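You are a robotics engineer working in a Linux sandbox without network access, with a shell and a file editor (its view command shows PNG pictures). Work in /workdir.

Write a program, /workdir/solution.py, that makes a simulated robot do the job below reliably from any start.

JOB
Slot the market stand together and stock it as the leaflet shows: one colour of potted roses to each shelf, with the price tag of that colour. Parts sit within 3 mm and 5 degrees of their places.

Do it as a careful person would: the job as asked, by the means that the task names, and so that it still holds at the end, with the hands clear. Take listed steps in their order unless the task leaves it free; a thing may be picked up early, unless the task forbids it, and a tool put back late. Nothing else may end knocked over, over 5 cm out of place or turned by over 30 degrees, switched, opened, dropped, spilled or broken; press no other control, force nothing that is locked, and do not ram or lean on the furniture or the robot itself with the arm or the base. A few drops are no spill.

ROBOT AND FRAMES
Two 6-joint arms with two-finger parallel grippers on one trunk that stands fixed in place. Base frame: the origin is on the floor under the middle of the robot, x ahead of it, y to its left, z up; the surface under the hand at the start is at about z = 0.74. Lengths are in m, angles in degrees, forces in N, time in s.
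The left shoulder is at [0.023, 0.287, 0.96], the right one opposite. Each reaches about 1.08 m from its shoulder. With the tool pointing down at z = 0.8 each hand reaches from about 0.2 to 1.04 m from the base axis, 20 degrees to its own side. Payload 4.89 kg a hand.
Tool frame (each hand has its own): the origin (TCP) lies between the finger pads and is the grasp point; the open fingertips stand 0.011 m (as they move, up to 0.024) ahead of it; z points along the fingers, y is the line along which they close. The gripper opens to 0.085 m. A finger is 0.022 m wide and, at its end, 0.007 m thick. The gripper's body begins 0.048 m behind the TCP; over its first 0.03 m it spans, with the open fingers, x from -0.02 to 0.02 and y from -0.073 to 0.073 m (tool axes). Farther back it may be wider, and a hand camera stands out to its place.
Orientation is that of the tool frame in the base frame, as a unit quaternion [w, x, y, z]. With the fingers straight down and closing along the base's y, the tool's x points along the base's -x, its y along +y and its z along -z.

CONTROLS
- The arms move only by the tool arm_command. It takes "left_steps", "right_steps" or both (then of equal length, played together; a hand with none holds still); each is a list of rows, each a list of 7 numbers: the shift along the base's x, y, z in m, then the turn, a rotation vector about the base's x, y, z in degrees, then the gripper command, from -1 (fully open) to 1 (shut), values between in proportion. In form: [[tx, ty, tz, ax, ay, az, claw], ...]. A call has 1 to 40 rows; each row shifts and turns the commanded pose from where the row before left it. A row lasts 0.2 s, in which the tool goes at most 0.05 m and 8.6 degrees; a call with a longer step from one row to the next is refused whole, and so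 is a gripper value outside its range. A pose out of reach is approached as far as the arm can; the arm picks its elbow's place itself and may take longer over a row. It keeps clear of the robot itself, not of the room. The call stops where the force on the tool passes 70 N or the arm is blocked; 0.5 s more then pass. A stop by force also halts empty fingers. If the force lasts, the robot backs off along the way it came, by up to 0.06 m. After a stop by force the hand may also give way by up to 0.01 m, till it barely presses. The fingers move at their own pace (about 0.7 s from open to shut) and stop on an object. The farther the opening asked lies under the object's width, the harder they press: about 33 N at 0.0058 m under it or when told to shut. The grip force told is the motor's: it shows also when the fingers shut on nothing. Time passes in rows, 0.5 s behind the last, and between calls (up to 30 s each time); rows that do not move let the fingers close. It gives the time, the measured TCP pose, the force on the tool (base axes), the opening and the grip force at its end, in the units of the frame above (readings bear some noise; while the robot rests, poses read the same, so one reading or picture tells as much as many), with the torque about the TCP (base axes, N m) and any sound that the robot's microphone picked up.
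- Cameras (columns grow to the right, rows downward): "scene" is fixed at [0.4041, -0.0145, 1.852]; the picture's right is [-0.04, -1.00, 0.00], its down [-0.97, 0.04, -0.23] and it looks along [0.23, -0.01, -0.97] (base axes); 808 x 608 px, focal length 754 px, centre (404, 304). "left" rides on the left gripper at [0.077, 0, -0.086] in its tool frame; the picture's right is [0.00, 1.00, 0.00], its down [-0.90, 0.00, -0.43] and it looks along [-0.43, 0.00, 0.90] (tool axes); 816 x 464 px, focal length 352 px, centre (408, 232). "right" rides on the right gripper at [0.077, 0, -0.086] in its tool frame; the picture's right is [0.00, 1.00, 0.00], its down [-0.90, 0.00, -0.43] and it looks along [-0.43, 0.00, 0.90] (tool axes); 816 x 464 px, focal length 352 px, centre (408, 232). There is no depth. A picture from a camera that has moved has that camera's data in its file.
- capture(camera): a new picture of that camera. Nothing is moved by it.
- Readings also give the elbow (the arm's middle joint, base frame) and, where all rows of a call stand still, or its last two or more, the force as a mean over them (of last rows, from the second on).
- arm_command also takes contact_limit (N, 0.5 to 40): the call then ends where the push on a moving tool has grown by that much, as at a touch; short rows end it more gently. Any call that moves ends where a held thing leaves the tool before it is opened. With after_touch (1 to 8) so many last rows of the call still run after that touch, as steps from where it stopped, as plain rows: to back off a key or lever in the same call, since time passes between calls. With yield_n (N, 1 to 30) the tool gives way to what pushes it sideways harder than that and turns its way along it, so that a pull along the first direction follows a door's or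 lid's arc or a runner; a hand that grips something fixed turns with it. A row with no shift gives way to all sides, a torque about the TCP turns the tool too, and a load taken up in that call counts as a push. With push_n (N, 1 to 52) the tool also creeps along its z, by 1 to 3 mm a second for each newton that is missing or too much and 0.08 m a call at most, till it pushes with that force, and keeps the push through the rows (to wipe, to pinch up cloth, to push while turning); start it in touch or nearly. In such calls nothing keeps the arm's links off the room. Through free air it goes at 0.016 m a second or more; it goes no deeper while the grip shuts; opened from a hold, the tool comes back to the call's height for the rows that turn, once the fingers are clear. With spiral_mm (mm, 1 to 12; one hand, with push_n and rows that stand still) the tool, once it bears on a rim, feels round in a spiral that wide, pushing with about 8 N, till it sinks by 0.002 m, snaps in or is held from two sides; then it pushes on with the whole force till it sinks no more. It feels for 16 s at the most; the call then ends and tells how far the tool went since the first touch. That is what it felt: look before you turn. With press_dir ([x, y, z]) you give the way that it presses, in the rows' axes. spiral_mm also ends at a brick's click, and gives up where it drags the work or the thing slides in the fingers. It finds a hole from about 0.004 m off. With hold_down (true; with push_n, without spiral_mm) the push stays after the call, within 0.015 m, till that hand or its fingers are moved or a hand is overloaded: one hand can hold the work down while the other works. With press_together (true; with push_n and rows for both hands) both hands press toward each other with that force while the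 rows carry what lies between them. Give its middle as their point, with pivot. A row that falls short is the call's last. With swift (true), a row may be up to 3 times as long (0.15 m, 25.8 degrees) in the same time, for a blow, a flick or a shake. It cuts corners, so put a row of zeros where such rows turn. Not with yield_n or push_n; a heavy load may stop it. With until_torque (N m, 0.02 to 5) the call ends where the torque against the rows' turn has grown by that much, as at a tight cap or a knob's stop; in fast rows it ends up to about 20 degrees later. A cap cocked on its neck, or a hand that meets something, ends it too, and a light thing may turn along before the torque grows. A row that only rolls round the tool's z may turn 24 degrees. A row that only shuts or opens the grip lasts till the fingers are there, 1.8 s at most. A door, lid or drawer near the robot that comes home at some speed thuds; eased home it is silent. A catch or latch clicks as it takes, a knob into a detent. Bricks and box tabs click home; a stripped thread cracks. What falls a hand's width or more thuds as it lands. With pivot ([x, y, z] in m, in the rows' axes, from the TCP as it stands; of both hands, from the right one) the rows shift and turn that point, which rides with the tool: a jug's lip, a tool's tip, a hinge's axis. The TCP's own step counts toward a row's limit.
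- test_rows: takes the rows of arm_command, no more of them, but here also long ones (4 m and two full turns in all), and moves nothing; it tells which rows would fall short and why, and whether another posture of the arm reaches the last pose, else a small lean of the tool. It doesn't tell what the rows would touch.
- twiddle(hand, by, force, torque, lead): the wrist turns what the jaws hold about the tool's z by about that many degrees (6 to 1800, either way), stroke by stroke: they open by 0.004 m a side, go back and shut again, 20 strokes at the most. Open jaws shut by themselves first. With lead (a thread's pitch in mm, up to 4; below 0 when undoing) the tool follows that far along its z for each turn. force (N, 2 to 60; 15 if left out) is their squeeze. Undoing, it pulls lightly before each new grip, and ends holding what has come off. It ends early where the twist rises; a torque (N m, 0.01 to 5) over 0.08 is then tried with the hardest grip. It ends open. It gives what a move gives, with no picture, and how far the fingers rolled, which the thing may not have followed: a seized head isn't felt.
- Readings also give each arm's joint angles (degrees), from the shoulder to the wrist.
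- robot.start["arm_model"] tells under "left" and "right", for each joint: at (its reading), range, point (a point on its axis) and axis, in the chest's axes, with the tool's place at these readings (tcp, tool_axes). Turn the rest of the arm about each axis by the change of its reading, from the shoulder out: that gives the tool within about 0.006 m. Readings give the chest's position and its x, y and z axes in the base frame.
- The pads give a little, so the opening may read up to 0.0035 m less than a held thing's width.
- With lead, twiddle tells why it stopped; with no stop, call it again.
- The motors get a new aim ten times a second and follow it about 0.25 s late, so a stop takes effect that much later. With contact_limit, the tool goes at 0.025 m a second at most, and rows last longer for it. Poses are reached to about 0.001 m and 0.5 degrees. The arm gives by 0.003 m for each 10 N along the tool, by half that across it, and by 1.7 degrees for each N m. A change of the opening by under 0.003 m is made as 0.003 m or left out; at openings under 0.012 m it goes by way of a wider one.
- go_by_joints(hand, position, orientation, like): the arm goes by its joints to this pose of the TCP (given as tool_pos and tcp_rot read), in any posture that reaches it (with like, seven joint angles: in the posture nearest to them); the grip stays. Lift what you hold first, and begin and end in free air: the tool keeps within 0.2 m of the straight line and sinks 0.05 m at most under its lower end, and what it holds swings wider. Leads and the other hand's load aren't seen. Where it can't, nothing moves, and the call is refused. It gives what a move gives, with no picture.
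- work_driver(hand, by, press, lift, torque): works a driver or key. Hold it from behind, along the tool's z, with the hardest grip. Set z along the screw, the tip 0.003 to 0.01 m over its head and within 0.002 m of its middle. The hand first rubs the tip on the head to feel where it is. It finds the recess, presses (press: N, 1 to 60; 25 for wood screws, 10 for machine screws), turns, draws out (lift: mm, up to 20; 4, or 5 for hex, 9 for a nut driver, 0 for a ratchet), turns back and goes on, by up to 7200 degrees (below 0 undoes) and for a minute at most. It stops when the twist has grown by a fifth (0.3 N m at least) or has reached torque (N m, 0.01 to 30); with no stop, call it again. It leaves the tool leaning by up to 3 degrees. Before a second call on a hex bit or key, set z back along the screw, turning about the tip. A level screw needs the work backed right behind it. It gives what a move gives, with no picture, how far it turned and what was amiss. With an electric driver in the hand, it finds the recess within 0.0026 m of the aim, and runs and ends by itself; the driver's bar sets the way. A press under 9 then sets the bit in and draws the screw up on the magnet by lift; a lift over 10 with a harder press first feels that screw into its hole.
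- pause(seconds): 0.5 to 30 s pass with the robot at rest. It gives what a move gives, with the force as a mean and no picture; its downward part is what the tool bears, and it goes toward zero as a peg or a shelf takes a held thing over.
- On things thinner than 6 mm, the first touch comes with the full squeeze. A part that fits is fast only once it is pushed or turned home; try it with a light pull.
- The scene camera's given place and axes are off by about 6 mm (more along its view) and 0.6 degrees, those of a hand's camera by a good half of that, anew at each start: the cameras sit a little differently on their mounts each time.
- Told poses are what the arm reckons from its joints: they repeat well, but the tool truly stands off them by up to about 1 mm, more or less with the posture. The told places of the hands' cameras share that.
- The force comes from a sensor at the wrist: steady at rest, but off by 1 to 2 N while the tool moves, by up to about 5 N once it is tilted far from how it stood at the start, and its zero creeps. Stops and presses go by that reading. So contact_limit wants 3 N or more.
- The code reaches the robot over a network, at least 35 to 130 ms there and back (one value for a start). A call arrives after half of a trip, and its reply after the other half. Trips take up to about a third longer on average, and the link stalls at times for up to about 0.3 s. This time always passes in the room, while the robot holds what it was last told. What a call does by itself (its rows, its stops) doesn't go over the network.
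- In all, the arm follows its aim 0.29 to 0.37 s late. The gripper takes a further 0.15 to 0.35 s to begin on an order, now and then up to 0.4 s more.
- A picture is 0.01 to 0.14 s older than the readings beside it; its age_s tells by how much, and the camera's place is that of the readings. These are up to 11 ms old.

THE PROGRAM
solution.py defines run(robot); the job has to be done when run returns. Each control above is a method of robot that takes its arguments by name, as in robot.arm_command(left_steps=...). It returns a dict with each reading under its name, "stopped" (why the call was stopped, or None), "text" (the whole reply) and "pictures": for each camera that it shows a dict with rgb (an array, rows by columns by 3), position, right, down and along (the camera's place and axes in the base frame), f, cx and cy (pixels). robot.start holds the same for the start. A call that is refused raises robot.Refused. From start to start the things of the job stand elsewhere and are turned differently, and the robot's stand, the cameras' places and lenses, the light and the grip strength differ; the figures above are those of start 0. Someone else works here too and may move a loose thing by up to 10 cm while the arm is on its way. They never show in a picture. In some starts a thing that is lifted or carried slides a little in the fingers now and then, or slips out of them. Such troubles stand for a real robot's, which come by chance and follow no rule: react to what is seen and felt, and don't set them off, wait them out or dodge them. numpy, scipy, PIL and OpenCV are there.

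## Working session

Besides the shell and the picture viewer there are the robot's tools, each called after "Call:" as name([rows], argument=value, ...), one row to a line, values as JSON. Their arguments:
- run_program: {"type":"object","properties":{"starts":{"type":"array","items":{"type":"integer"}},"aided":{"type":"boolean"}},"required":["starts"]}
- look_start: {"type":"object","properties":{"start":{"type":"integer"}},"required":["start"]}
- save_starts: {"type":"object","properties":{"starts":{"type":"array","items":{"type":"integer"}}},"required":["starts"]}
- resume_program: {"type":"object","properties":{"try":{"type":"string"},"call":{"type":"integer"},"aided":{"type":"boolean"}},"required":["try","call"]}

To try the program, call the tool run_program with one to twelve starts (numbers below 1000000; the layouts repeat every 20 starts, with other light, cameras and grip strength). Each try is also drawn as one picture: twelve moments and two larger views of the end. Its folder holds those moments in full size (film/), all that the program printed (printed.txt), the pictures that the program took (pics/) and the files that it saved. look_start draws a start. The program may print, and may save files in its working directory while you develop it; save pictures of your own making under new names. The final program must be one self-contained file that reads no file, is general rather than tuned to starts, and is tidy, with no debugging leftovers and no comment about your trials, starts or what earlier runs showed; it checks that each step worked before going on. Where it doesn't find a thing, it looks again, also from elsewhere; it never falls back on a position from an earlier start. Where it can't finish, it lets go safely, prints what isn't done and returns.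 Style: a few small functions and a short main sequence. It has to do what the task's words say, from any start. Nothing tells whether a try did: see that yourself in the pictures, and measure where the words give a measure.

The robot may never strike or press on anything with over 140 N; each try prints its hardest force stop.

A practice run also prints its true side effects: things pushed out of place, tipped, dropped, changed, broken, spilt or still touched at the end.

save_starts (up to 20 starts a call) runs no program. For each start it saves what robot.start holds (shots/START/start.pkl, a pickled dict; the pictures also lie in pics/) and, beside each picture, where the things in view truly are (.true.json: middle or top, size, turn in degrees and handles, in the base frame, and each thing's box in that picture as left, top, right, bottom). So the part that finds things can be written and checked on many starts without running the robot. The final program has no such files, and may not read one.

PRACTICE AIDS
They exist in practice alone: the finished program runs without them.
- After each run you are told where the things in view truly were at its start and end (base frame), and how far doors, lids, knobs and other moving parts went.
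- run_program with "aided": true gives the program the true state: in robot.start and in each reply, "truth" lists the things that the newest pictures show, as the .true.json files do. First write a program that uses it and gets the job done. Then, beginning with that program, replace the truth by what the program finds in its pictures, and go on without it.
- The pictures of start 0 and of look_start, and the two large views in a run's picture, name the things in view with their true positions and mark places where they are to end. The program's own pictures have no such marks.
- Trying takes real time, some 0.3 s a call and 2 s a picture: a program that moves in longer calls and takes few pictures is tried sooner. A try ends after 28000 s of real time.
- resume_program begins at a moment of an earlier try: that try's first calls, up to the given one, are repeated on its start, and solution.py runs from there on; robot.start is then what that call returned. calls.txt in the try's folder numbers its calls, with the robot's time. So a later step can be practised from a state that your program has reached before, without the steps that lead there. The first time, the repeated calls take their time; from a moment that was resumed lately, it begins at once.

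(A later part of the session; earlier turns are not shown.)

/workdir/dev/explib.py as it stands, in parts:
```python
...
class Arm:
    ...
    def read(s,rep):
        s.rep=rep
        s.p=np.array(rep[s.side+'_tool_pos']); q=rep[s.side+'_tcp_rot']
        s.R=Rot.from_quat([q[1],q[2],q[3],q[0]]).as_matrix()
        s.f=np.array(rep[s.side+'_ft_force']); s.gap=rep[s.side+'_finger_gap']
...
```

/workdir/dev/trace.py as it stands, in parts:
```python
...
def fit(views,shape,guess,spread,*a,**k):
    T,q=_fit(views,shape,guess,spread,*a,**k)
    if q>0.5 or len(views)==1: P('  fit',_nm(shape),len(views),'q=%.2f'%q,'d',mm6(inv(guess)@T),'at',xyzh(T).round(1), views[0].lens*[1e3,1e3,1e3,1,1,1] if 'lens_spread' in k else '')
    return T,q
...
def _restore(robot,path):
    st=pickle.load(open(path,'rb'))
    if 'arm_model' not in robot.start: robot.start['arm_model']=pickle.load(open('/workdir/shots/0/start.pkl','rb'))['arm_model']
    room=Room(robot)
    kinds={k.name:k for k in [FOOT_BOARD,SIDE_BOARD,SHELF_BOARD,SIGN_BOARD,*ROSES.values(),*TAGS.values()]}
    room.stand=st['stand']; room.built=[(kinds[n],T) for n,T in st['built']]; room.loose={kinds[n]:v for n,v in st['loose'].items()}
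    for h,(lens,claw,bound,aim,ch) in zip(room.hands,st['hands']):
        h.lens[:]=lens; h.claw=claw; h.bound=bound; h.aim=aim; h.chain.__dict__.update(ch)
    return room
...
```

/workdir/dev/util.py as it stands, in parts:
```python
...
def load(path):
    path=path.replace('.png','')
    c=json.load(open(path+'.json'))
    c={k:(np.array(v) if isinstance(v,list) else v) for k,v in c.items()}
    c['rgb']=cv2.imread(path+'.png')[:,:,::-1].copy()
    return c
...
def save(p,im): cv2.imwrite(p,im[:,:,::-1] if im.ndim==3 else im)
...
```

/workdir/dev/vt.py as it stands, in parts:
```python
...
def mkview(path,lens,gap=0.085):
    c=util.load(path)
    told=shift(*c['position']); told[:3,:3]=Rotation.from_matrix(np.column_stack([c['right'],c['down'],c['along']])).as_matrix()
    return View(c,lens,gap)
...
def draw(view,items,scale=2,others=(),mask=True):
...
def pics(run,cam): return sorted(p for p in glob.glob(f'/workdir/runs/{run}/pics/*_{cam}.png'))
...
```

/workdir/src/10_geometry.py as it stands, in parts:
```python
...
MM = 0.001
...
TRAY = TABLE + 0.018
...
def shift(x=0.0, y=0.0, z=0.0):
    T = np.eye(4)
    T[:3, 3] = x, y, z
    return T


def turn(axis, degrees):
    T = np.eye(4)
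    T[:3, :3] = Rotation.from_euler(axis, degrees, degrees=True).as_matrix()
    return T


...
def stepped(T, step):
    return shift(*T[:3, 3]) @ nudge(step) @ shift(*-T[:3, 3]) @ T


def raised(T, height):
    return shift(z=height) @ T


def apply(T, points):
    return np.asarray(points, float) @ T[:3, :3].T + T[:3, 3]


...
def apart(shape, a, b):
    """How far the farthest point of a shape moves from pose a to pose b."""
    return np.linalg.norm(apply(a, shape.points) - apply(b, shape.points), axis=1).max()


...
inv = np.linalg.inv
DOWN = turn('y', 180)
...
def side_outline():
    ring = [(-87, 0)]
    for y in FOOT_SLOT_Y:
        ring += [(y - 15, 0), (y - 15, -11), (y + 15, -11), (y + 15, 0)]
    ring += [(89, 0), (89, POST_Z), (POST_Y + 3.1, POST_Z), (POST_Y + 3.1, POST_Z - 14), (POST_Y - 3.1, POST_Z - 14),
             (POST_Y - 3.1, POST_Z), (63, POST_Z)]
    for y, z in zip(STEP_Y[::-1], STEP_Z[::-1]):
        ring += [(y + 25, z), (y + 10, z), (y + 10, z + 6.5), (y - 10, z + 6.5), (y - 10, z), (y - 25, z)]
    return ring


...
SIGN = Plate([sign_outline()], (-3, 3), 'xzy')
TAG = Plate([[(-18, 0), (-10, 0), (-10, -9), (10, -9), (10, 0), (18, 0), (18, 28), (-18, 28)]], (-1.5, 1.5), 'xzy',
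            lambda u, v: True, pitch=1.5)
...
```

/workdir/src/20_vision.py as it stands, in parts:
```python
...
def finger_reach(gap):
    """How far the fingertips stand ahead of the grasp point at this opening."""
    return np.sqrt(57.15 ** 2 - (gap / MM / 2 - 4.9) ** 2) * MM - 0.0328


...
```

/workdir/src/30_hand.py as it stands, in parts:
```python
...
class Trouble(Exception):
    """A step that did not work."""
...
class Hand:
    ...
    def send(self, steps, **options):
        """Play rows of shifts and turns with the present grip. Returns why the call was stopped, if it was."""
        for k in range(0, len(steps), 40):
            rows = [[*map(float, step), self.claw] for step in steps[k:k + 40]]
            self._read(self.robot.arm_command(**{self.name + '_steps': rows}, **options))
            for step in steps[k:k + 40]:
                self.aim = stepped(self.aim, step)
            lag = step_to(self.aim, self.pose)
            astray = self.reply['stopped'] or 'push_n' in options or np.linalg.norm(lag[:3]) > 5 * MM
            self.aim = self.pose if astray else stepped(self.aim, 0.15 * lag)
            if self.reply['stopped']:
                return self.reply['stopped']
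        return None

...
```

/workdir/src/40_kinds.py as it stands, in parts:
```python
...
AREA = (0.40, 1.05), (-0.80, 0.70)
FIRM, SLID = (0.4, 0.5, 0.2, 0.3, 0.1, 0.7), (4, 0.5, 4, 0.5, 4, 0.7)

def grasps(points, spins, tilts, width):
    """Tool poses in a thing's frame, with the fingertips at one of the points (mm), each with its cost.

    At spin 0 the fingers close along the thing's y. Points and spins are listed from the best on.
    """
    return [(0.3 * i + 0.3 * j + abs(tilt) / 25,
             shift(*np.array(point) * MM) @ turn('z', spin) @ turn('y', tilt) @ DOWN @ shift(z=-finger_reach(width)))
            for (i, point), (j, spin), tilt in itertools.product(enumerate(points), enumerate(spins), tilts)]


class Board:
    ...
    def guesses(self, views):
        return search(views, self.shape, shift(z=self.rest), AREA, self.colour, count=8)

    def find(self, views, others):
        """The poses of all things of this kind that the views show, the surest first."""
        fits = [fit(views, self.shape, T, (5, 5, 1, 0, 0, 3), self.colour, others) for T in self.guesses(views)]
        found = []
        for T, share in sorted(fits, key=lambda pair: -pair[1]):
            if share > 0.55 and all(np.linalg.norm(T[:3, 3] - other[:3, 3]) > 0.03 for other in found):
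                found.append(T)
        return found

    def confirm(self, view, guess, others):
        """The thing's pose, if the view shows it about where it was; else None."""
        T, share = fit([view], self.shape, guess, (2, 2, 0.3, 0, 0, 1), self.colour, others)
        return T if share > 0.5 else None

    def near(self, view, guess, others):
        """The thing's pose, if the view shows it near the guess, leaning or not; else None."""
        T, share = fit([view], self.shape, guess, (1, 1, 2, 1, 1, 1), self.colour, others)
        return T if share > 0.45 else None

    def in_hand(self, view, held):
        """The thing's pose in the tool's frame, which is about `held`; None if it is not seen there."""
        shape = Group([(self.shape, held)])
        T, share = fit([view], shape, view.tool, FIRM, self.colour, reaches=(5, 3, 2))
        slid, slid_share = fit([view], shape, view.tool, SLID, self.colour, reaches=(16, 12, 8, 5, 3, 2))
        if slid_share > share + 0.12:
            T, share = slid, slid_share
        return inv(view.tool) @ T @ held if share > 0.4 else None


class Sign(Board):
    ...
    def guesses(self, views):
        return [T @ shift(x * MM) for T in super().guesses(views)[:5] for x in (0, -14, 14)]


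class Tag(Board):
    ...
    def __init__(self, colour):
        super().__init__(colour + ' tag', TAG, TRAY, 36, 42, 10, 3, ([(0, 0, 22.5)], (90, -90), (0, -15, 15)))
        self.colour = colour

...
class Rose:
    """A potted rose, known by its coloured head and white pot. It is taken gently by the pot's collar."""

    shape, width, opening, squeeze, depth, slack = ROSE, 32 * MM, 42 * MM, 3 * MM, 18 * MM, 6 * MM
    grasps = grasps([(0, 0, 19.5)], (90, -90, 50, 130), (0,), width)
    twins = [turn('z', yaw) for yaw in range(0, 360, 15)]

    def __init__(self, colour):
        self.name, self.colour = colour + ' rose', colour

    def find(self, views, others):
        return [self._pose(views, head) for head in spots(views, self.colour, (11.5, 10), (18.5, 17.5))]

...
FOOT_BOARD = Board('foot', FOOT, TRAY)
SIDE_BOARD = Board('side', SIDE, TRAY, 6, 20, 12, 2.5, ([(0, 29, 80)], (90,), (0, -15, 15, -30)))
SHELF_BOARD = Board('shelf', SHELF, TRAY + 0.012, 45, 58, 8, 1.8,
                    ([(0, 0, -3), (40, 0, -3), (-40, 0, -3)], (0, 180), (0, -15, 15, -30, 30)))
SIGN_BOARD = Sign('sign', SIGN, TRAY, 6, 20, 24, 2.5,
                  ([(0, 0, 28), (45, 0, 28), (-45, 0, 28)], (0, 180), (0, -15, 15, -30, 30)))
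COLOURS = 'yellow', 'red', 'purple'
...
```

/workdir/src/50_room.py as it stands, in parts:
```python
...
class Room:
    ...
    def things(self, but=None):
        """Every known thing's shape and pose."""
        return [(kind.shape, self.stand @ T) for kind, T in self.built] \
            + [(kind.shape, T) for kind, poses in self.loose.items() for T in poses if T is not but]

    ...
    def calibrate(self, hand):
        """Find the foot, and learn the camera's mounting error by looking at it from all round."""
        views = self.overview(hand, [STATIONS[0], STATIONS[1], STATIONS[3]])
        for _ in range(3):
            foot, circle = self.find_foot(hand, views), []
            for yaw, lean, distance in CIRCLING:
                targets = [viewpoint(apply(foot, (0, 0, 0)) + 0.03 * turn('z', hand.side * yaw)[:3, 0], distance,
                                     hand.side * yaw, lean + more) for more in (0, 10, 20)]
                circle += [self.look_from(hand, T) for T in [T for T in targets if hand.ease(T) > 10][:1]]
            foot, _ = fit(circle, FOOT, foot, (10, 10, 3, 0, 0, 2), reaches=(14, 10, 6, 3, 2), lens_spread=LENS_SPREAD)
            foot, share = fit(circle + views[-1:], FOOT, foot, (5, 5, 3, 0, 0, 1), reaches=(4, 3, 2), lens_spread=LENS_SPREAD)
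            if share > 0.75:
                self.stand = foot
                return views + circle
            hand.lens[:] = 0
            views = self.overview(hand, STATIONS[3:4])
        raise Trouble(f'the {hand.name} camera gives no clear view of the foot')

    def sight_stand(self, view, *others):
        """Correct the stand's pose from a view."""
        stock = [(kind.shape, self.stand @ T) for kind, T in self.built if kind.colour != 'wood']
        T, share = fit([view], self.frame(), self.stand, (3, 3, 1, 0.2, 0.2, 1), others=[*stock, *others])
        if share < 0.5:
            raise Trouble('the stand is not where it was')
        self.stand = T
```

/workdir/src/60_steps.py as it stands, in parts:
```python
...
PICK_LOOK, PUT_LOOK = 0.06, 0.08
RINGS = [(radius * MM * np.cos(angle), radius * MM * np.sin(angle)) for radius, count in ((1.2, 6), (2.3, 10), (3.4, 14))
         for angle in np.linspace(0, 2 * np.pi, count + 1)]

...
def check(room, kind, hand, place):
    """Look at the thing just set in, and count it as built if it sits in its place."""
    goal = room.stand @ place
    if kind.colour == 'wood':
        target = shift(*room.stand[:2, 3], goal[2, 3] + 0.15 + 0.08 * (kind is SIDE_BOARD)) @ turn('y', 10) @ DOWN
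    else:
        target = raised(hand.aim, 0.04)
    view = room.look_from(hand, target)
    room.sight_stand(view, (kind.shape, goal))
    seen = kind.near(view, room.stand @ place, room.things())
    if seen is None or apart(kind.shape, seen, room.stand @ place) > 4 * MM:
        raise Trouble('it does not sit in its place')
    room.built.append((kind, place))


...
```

```bash
cd /workdir && cat > dev/t9.py <<'E'
exec(open('/workdir/dev/vt.py').read())
caps=pickle.load(open('/workdir/runs/012_start0/caps.pkl','rb'))
for c in caps:
    for t in c['truth'] or []:
        if 'sign' in t['name']: print(c['n'],t)
st=pickle.load(open('/workdir/runs/012_start0/state_46.pkl','rb'))
P=pics('012_start0','left'); print(P)
v=mkview(P[-2],st['hands'][0][0],0.02); S=st['loose']['sign'][0]
v2=mkview(P[-1],st['hands'][0][0],0.006)
util.save('dev/v.png',np.hstack([draw(v,[(SIGN,S)],mask=False)[:,500:1130],draw(v2,[(SIGN,v2.tool@inv(SIGN_BOARD.grasps[0][1]))],mask=False)[:,300:1330]]))
E
python3 dev/t9.py
```

```text
['/workdir/runs/012_start0/pics/114_left.png', '/workdir/runs/012_start0/pics/119_left.png', '/workdir/runs/012_start0/pics/129_left.png', '/workdir/runs/012_start0/pics/132_left.png', '/workdir/runs/012_start0/pics/136_left.png', '/workdir/runs/012_start0/pics/146_left.png', '/workdir/runs/012_start0/pics/149_left.png', '/workdir/runs/012_start0/pics/153_left.png', '/workdir/runs/012_start0/pics/163_left.png', '/workdir/runs/012_start0/pics/165_left.png', '/workdir/runs/012_start0/pics/170_left.png']
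```

View /workdir/dev/v.png

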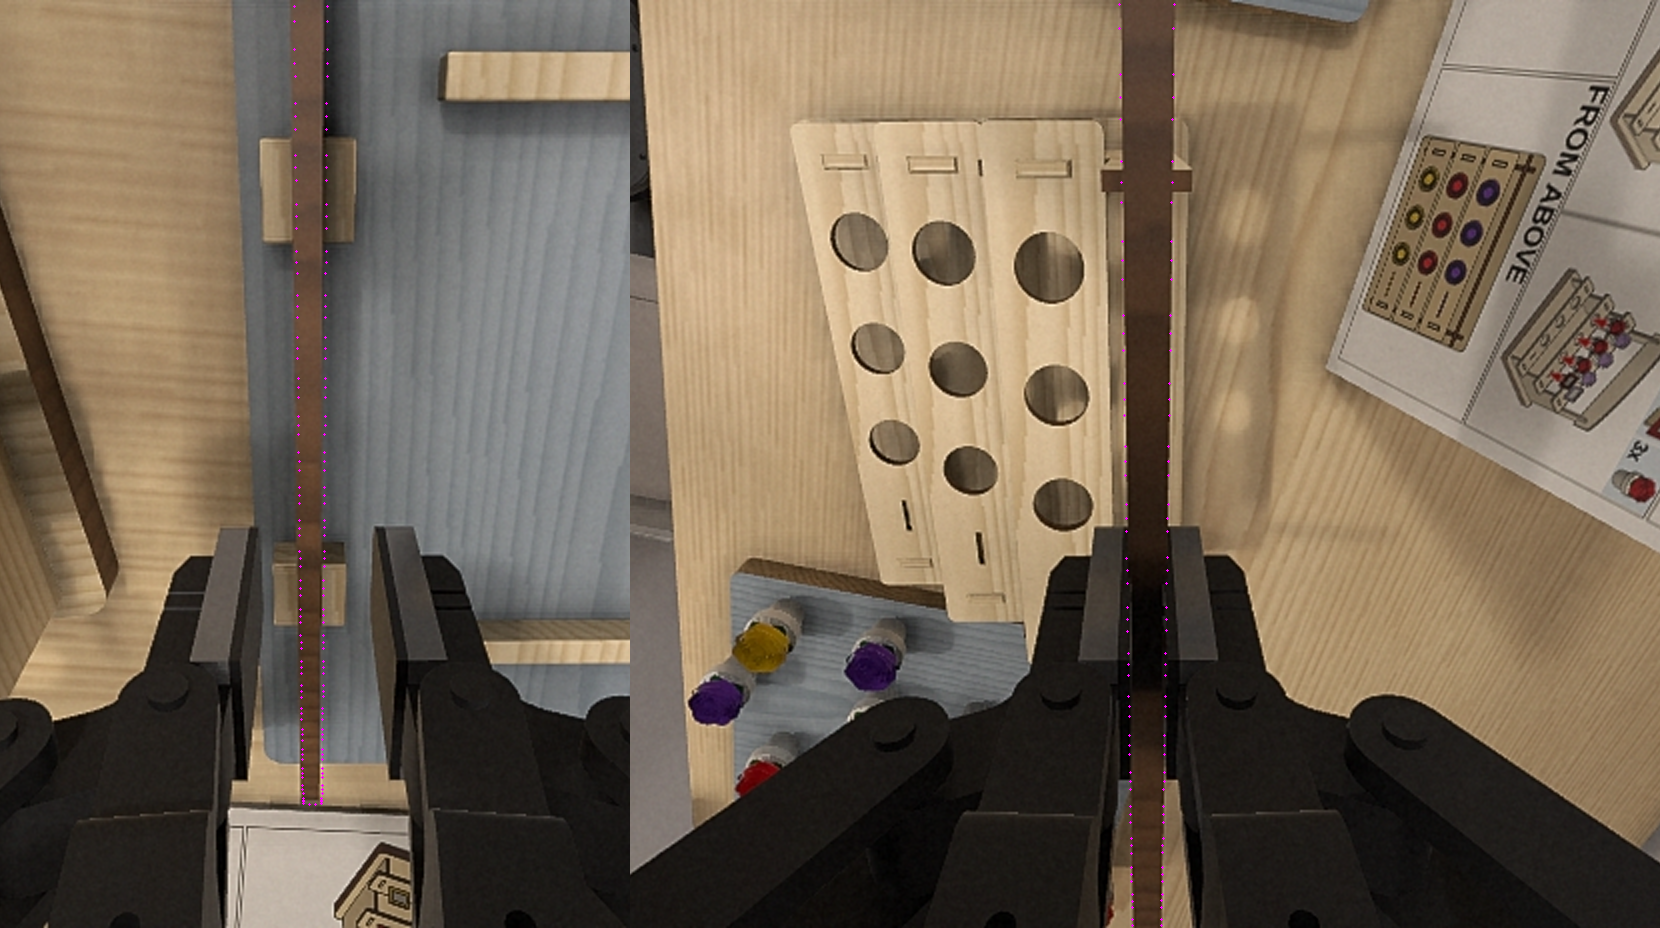

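```bash
cd /workdir && python3 - <<'E'
import pickle
caps=pickle.load(open('/workdir/runs/012_start0/caps.pkl','rb'))
print([ (c['n'],None if c['truth'] is None else len(c['truth'])) for c in caps])
print(caps[-1]['truth'])
E
```

```text
[(3, 16), (7, 16), (16, 16), (18, 16), (22, 16), (31, 16), (33, 16), (37, 16), (46, 16), (48, 16), (52, 16)]
[{'name': 'stand foot', 'centre': [0.691, -0.016, 0.749], 'size': [0.256, 0.196, 0.018], 'yaw': -77.0, 'tilt': 0, 'foot_top_z': [0.74, 0.758]}, {'name': 'stepped side', 'centre': [0.717, -0.123, 0.837], 'size': [0.006, 0.176, 0.182], 'yaw': -77.0, 'tilt': 0, 'foot_top_z': [0.746, 0.928]}, {'name': 'stepped side', 'centre': [0.666, 0.091, 0.837], 'size': [0.006, 0.176, 0.182], 'yaw': -77.0, 'tilt': 0, 'foot_top_z': [0.746, 0.928]}, {'name': 'stand shelf', 'centre': [0.679, -0.019, 0.823], 'size': [0.252, 0.045, 0.006], 'yaw': -77.0, 'tilt': 0, 'foot_top_z': [0.82, 0.826]}, {'name': 'potted rose', 'centre': [0.637, -0.282, 0.782], 'size': [0.032, 0.032, 0.048], 'yaw': -90.0, 'tilt': 0, 'foot_top_z': [0.758, 0.806]}, {'name': 'potted rose', 'centre': [0.569, -0.22, 0.782], 'size': [0.032, 0.032, 0.048], 'yaw': -90.0, 'tilt': 0, 'foot_top_z': [0.758, 0.806]}, {'name': 'potted rose', 'centre': [0.749, -0.318, 0.782], 'size': [0.032, 0.032, 0.048], 'yaw': -6.0, 'tilt': 0, 'foot_top_z': [0.758, 0.806]}, {'name': 'price tag', 'centre': [0.786, -0.288, 0.767], 'size': [0.036, 0.003, 0.038], 'yaw': -90.0, 'tilt': 0, 'foot_top_z': [0.748, 0.786]}, {'name': 'stand shelf', 'centre': [0.63, -0.031, 0.787], 'size': [0.252, 0.045, 0.006], 'yaw': -77.0, 'tilt': 0, 'foot_top_z': [0.784, 0.79]}, {'name': 'potted rose', 'centre': [0.569, -0.344, 0.782], 'size': [0.032, 0.032, 0.048], 'yaw': -90.0, 'tilt': 0, 'foot_top_z': [0.758, 0.806]}, {'name': 'potted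 rose', 'centre': [0.823, -0.432, 0.782], 'size': [0.032, 0.032, 0.048], 'yaw': -74.0, 'tilt': 0, 'foot_top_z': [0.758, 0.806]}, {'name': 'potted rose', 'centre': [0.705, -0.283, 0.782], 'size': [0.032, 0.032, 0.048], 'yaw': -90.0, 'tilt': 0, 'foot_top_z': [0.758, 0.806]}, {'name': 'price tag', 'centre': [0.786, -0.35, 0.767], 'size': [0.036, 0.003, 0.038], 'yaw': -90.0, 'tilt': 0, 'foot_top_z': [0.748, 0.786]}, {'name': 'stand shelf', 'centre': [0.728, -0.007, 0.859], 'size': [0.252, 0.045, 0.006], 'yaw': -77.0, 'tilt': 0, 'foot_top_z': [0.856, 0.862]}, {'name': 'potted rose', 'centre': [0.637, -0.22, 0.782], 'size': [0.032, 0.032, 0.048], 'yaw': -90.0, 'tilt': 0, 'foot_top_z': [0.758, 0.806]}, {'name': 'potted rose', 'centre': [0.54, -0.273, 0.782], 'size': [0.032, 0.032, 0.048], 'yaw': 35.0, 'tilt': 0, 'foot_top_z': [0.758, 0.806]}]
```

```bash
cd /workdir && python3 - <<'E'
p='src/10_geometry.py'; s=open(p).read()
s=s.replace('''def apply(T, points):''','''def at_height(T, z):
    return raised(T, z - T[2, 3])


def apply(T, points):''')
s=s.replace("(-10, -9), (10, -9)","(-10, -10), (10, -10)")
s=s.replace("(y - 15, -11), (y + 15, -11)","(y - 15, -12), (y + 15, -12)")
open(p,'w').write(s)

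p='src/30_hand.py'; s=open(p).read()
s=s.replace('''            self.aim = self.pose if astray else stepped(self.aim, 0.15 * lag)
''','''            self.aim = self.pose if astray else stepped(self.aim, lag * (0.15 if len(steps) > 4 and not options else 0))
''').replace("astray = self.reply['stopped'] or 'push_n' in options or np","astray = self.reply['stopped'] or np")
open(p,'w').write(s)

p='src/40_kinds.py'; s=open(p).read()
s=s.replace('''    """Tool poses in a thing's frame, with the fingertips at one of the points (mm), each with its cost.

    At spin 0 the fingers close along the thing's y. Points and spins are listed from the best on.
    """
    return [(0.3 * i + 0.3 * j + abs(tilt) / 25,
             shift(*np.array(point) * MM) @ turn('z', spin) @ turn('y', tilt) @ DOWN @ shift(z=-finger_reach(width)))
            for (i, point), (j, spin), tilt in itertools.product(enumerate(points), enumerate(spins), tilts)]''',
'''    """Tool poses in a thing's frame, each with its cost. Points and spins are listed from the best on.

    At spin 0 the fingers close along the thing's y. A point is where their tips go: away from the camera, and up (mm).
    """
    return [(0.3 * i + 0.3 * j + abs(tilt) / 25,
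             turn('z', spin) @ shift(x * MM, 0, z * MM) @ turn('y', tilt) @ DOWN @ shift(z=-finger_reach(width)))
            for (i, (x, z)), (j, spin), tilt in itertools.product(enumerate(points), enumerate(spins), tilts)]''')
s=s.replace("([(0, 0, 22.5)], (90, -90)","([(0, 22.5)], (90, -90)").replace("grasps([(0, 0, 19.5)]","grasps([(0, 19.5)]")
s=s.replace("([(0, 29, 80)], (90,)","([(29, 80)], (90,)").replace("([(0, 0, -3), (40, 0, -3), (-40, 0, -3)], (0, 180)","([(0, -3), (-40, -3), (40, -3)], (0, 180)")
s=s.replace("([(0, 0, 28), (45, 0, 28), (-45, 0, 28)], (0, 180)","([(-48, 28)], (0, 180)")
s=s.replace('''        fits = [fit(views, self.shape, T, (5, 5, 1, 0, 0, 3), self.colour, others) for T in self.guesses(views)]
        found = []
        for T, share in sorted(fits, key=lambda pair: -pair[1]):
            if share > 0.55 and all(np.linalg.norm(T[:3, 3] - other[:3, 3]) > 0.03 for other in found):
                found.append(T)''','''        fits = [fit(views, self.shape, T, (5, 5, 1, 0, 0, 3), self.colour, others) for T in self.guesses(views)]
        found = []
        for T, share in sorted(fits, key=lambda pair: -pair[1]):
            if share > 0.55 and all(np.linalg.norm(T[:3, 3] - other[:3, 3]) > 0.03 for other in found):
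                found.append(at_height(T, self.rest))''')
s=s.replace('''        T, share = fit([view], self.shape, guess, (2, 2, 0.3, 0, 0, 1), self.colour, others)
        return T if share > 0.5 else None''','''        T, share = fit([view], self.shape, guess, (2, 2, 0.5, 0, 0, 1), self.colour, others)
        return at_height(T, guess[2, 3]) if share > 0.5 else None''')
s=s.replace('''        T, share = fit([view], shape, view.tool, FIRM, self.colour, reaches=(5, 3, 2))
''','''        T, share = fit([view], shape, view.tool, FIRM, self.colour, reaches=(8, 5, 3, 2))
        T = at_height(T, view.tool[2, 3])
''')
s=s.replace("FIRM, SLID = (0.4, 0.5, 0.2, 0.3, 0.1, 0.7)","FIRM, SLID = (0.6, 0.5, 0.2, 0.3, 0.1, 0.7)")
open(p,'w').write(s)

p='src/50_room.py'; s=open(p).read()
s=s.replace('''            raise Trouble('the stand is not where it was')
        self.stand = T''','''            raise Trouble('the stand is not where it was')
        self.stand = at_height(T, TRAY)
        return T''')
s=s.replace("                self.stand = foot\n","                self.stand = at_height(foot, TRAY)\n")
open(p,'w').write(s)

p='src/60_steps.py'; s=open(p).read()
s=s.replace('''RINGS = [(radius * MM * np.cos(angle), radius * MM * np.sin(angle)) for radius, count in ((1.2, 6), (2.3, 10), (3.4, 14))
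         for angle in np.linspace(0, 2 * np.pi, count + 1)]''','''RINGS = [(radius * MM * np.cos(angle), radius * MM * np.sin(angle))
         for radius, count in ((0, 1), (1.2, 7), (2.3, 9), (3.5, 11)) for angle in np.linspace(0, 2 * np.pi, count)]''')
s=s.replace('''    room.sight_stand(view, (kind.shape, goal))
    seen = kind.near(view, room.stand @ place, room.things())
    if seen is None or apart(kind.shape, seen, room.stand @ place) > 4 * MM:''','''    goal = room.sight_stand(view, (kind.shape, goal)) @ place
    seen = kind.near(view, goal, room.things())
    if seen is None or apart(kind.shape, seen, goal) > 4 * MM:''')
open(p,'w').write(s)
p='dev/trace.py'; s=open(p).read()
s=s.replace("    for h,(lens,claw","    room.stand=at_height(room.stand,TRAY)\n    for k in room.loose: room.loose[k]=[at_height(T,k.rest) if hasattr(k,'rest') and abs(T[2,3]-k.rest)<.002 else T for T in room.loose[k]]\n    for h,(lens,claw")
open(p,'w').write(s)
E
cat > dev/lg.sh <<'E'
#!/bin/bash
cut -c1-210 /workdir/runs/$1/log.txt | sed "s/stopped in row [0-9]* ([a-z]* hand)://; s/{'contact_limit': \([0-9]\)}/CL\1/; s/  */ /g; s/\[ /[/g; s/ \]/]/g"
E
chmod +x dev/lg.sh; dev/build.sh dev/trace.py dev/x6.py
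```

```text
(no output)
```

Call:
resume_program(try="010_start0", call=90, aided=true)

```text
start 0: the program ran to its end; ended at 206 s after 19 calls; force stops 0; side effects: none; picture: runs/013_start0/film.png
truly, at the start (base frame, m): stand foot middle [0.692, -0.016, 0.749], turned -77.0 degrees; stepped side middle [0.682, -0.396, 0.837], turned -90.0 degrees; stepped side middle [0.681, -0.441, 0.837], turned -90.0 degrees; stand shelf middle [0.658, 0.406, 0.773], turned 5.0 degrees; potted rose middle [0.637, -0.282, 0.782], turned -90.0 degrees; potted rose middle [0.569, -0.22, 0.782], turned -90.0 degrees; potted rose middle [0.695, -0.359, 0.782], turned -25.0 degrees; price tag middle [0.786, -0.288, 0.767], turned -90.0 degrees; stand shelf middle [0.664, 0.334, 0.773], turned 5.0 degrees; potted rose middle [0.569, -0.344, 0.782], turned -90.0 degrees; potted rose middle [0.823, -0.432, 0.782], turned -74.0 degrees; potted rose middle [0.705, -0.283, 0.782], turned -90.0 degrees; price tag middle [0.786, -0.35, 0.767], turned -90.0 degrees; stand shelf middle [0.67, 0.261, 0.773], turned 5.0 degrees; potted rose middle [0.637, -0.22, 0.782], turned -90.0 degrees; potted rose middle [0.54, -0.273, 0.782], turned 35.0 degrees
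truly, at the end (base frame, m): stand foot middle [0.69, -0.016, 0.749], turned -77.0 degrees; stepped side middle [0.717, -0.123, 0.837], turned -77.0 degrees; stepped side middle [0.666, 0.091, 0.837], turned -77.0 degrees; stand shelf middle [0.656, 0.406, 0.773], turned 0.0 degrees; potted rose middle [0.637, -0.282, 0.782], turned -90.0 degrees; potted rose middle [0.569, -0.22, 0.782], turned -90.0 degrees; potted rose middle [0.749, -0.318, 0.782], turned -6.0 degrees; price tag middle [0.786, -0.288, 0.767], turned -90.0 degrees; stand shelf middle [0.629, -0.03, 0.787], turned -77.0 degrees; potted rose middle [0.569, -0.344, 0.782], turned -90.0 degrees; potted rose middle [0.823, -0.432, 0.782], turned -74.0 degrees; potted rose middle [0.705, -0.283, 0.782], turned -90.0 degrees; price tag middle [0.786, -0.35, 0.767], turned -90.0 degrees; stand shelf middle [0.67, 0.261, 0.773], turned 5.0 degrees; potted rose middle [0.637, -0.22, 0.782], turned -90.0 degrees; potted rose middle [0.54, -0.273, 0.782], turned 35.0 degrees
EXC , in _cross
    raise Trouble(f'the {hand.name} arm {stopped}')
<run_path>.Trouble: the left arm stopped in row 7 (left hand): the held thing left the tool; the commanded pose is now the measured one
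```

```bash
cd /workdir; dev/lg.sh 013_start0 | head -40
```

```text
[0 0] ===== shelf [0. -62. 26.]
[0 0] plan left at [663. 334. 770. 4.] grasp [-0. 0. 19. 0. -0. 0.] tool [663. 334. 789. 0. -0. 4.]
[3 173] capture left #1 gap 58.5
[3 173] fit SHELF 1 q=0.84 d [0.38 -0.28 -1.03 0. 0. 0.07] at [663.3 333.8 769. 4.5] 
[4 176] l 13 CL6 [663.7 333.9 788.4] F [0.1 0.4 -0.5] M [-0.03 0.03 0.02] gap 58.5 
[5 178] l 1 [663.7 333.9 788.5] F [-0.1 0.2 -0.6] M [0.01 -0.04 0.01] gap 44.8 
[7 182] capture left #2 gap 44.8
[7 182] fit held SHELF 1 q=0.80 d [-0.54 0.05 0.37 0.02 -0.14 0.01] at [618.1 17.2 888.9 103.4] 
[7 182] fit held SHELF 1 q=0.81 d [-0.5 0.07 0.53 0.05 -0.38 0.02] at [618.1 17.2 888.7 103.4] 
[7 182] fit stand 1 q=0.81 d [-0.32 -0.95 -0.83 0.1 0.13 -0.23] at [689.4 -15.8 757.2 -76.7] 
[9 187] l 15 CL5 [629.2 -30. 815.3] F [-0.2 1.2 -0.3] M [-0.15 -0.04 -0.01] gap 44.8 
[9 187] insert err [0.28 -0.04 12.92 0.13 -0.2 0.11]
[10 189] l 7 CL4 e [0.4 -0. 0.2 -0.2 -0.2 0.2] F [1.1 0.8 0.7] M [-0.14 0.07 0.07] gap 44.8 TOUCHi
[10 189] inserted [0.38 -0.04 0.22 -0.2 -0.24 0.19]
[11 191] l 1 [629.3 -30. 802.6] F [0.1 0.6 -0.2] M [-0.06 0.02 0.] gap 58.1 
[14 195] capture left #3 gap 58.1
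[14 195] fit stand 1 q=0.91 d [-0.21 -0.12 -0.87 -0.01 -0.03 0.17] at [689.3 -15.7 757.1 -76.5] 
[14 195] fit SHELF 1 q=0.80 d [-0.36 -0.36 0.16 0.09 -0. -0.01] at [628.5 -29.8 783.2 -76.6] 
[14 195] ===== shelf [0. -12. 62.]
[14 195] plan left at [657. 407. 770. 5.] grasp [-0. 0. 19. 0. -0. 0.] tool [657. 407. 789. 0. -0. 5.]
[16 199] capture left #4 gap 58.1
[16 199] fit SHELF 1 q=0.84 d [-0.24 -0.09 -0.7 0. 0. 0.01] at [657. 406.7 769.3 4.5] 
[17 202] l 14 CL6 [657.4 407. 788.5] F [0.4 0.5 -0.1] M [-0.07 0.05 0.01] gap 58.1 
[18 203] l 1 [657.4 407. 788.7] F [0.1 0.7 0.] M [-0.11 0. 0.01] gap 44.8 
[19 206] l 17 [658.6 339.3 969.5] F [0.8 1.2 -0.6] M [-0.17 0.12 -0.01] gap 39.2 the held thing left the tool; the commanded pose is now the measured one heard: thud
[19 206] TROUBLE in set_in the left arm the held thing left the tool; the commanded pose is now the measured one
[19 206] Traceback (most recent call last):
 File "solution.py", line 1150, in run
 try: (_resumed if _RESUME else _run)(_Robot(robot))
 ~~~~~~~~~~~~~~~~~~~~~~~~~~~~~~~^^^^^^^^^^^^^^^
 File "solution.py", line 1146, in _resumed
 for kind,place in frame[n:]: _lenient(room,kind,place)
 ~~~~~~~~^^^^^^^^^^^^^^^^^
 File "solution.py", line 1139, in _lenient
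 try: set_in(room,kind,place)
 ~~~~~~^^^^^^^^^^^^^^^^^
 File "solution.py", line 1102, in g
 try: r=f(*a,**k)
 ~^^^^^^^^
 File "solution.py", line 1044, in set_in
```

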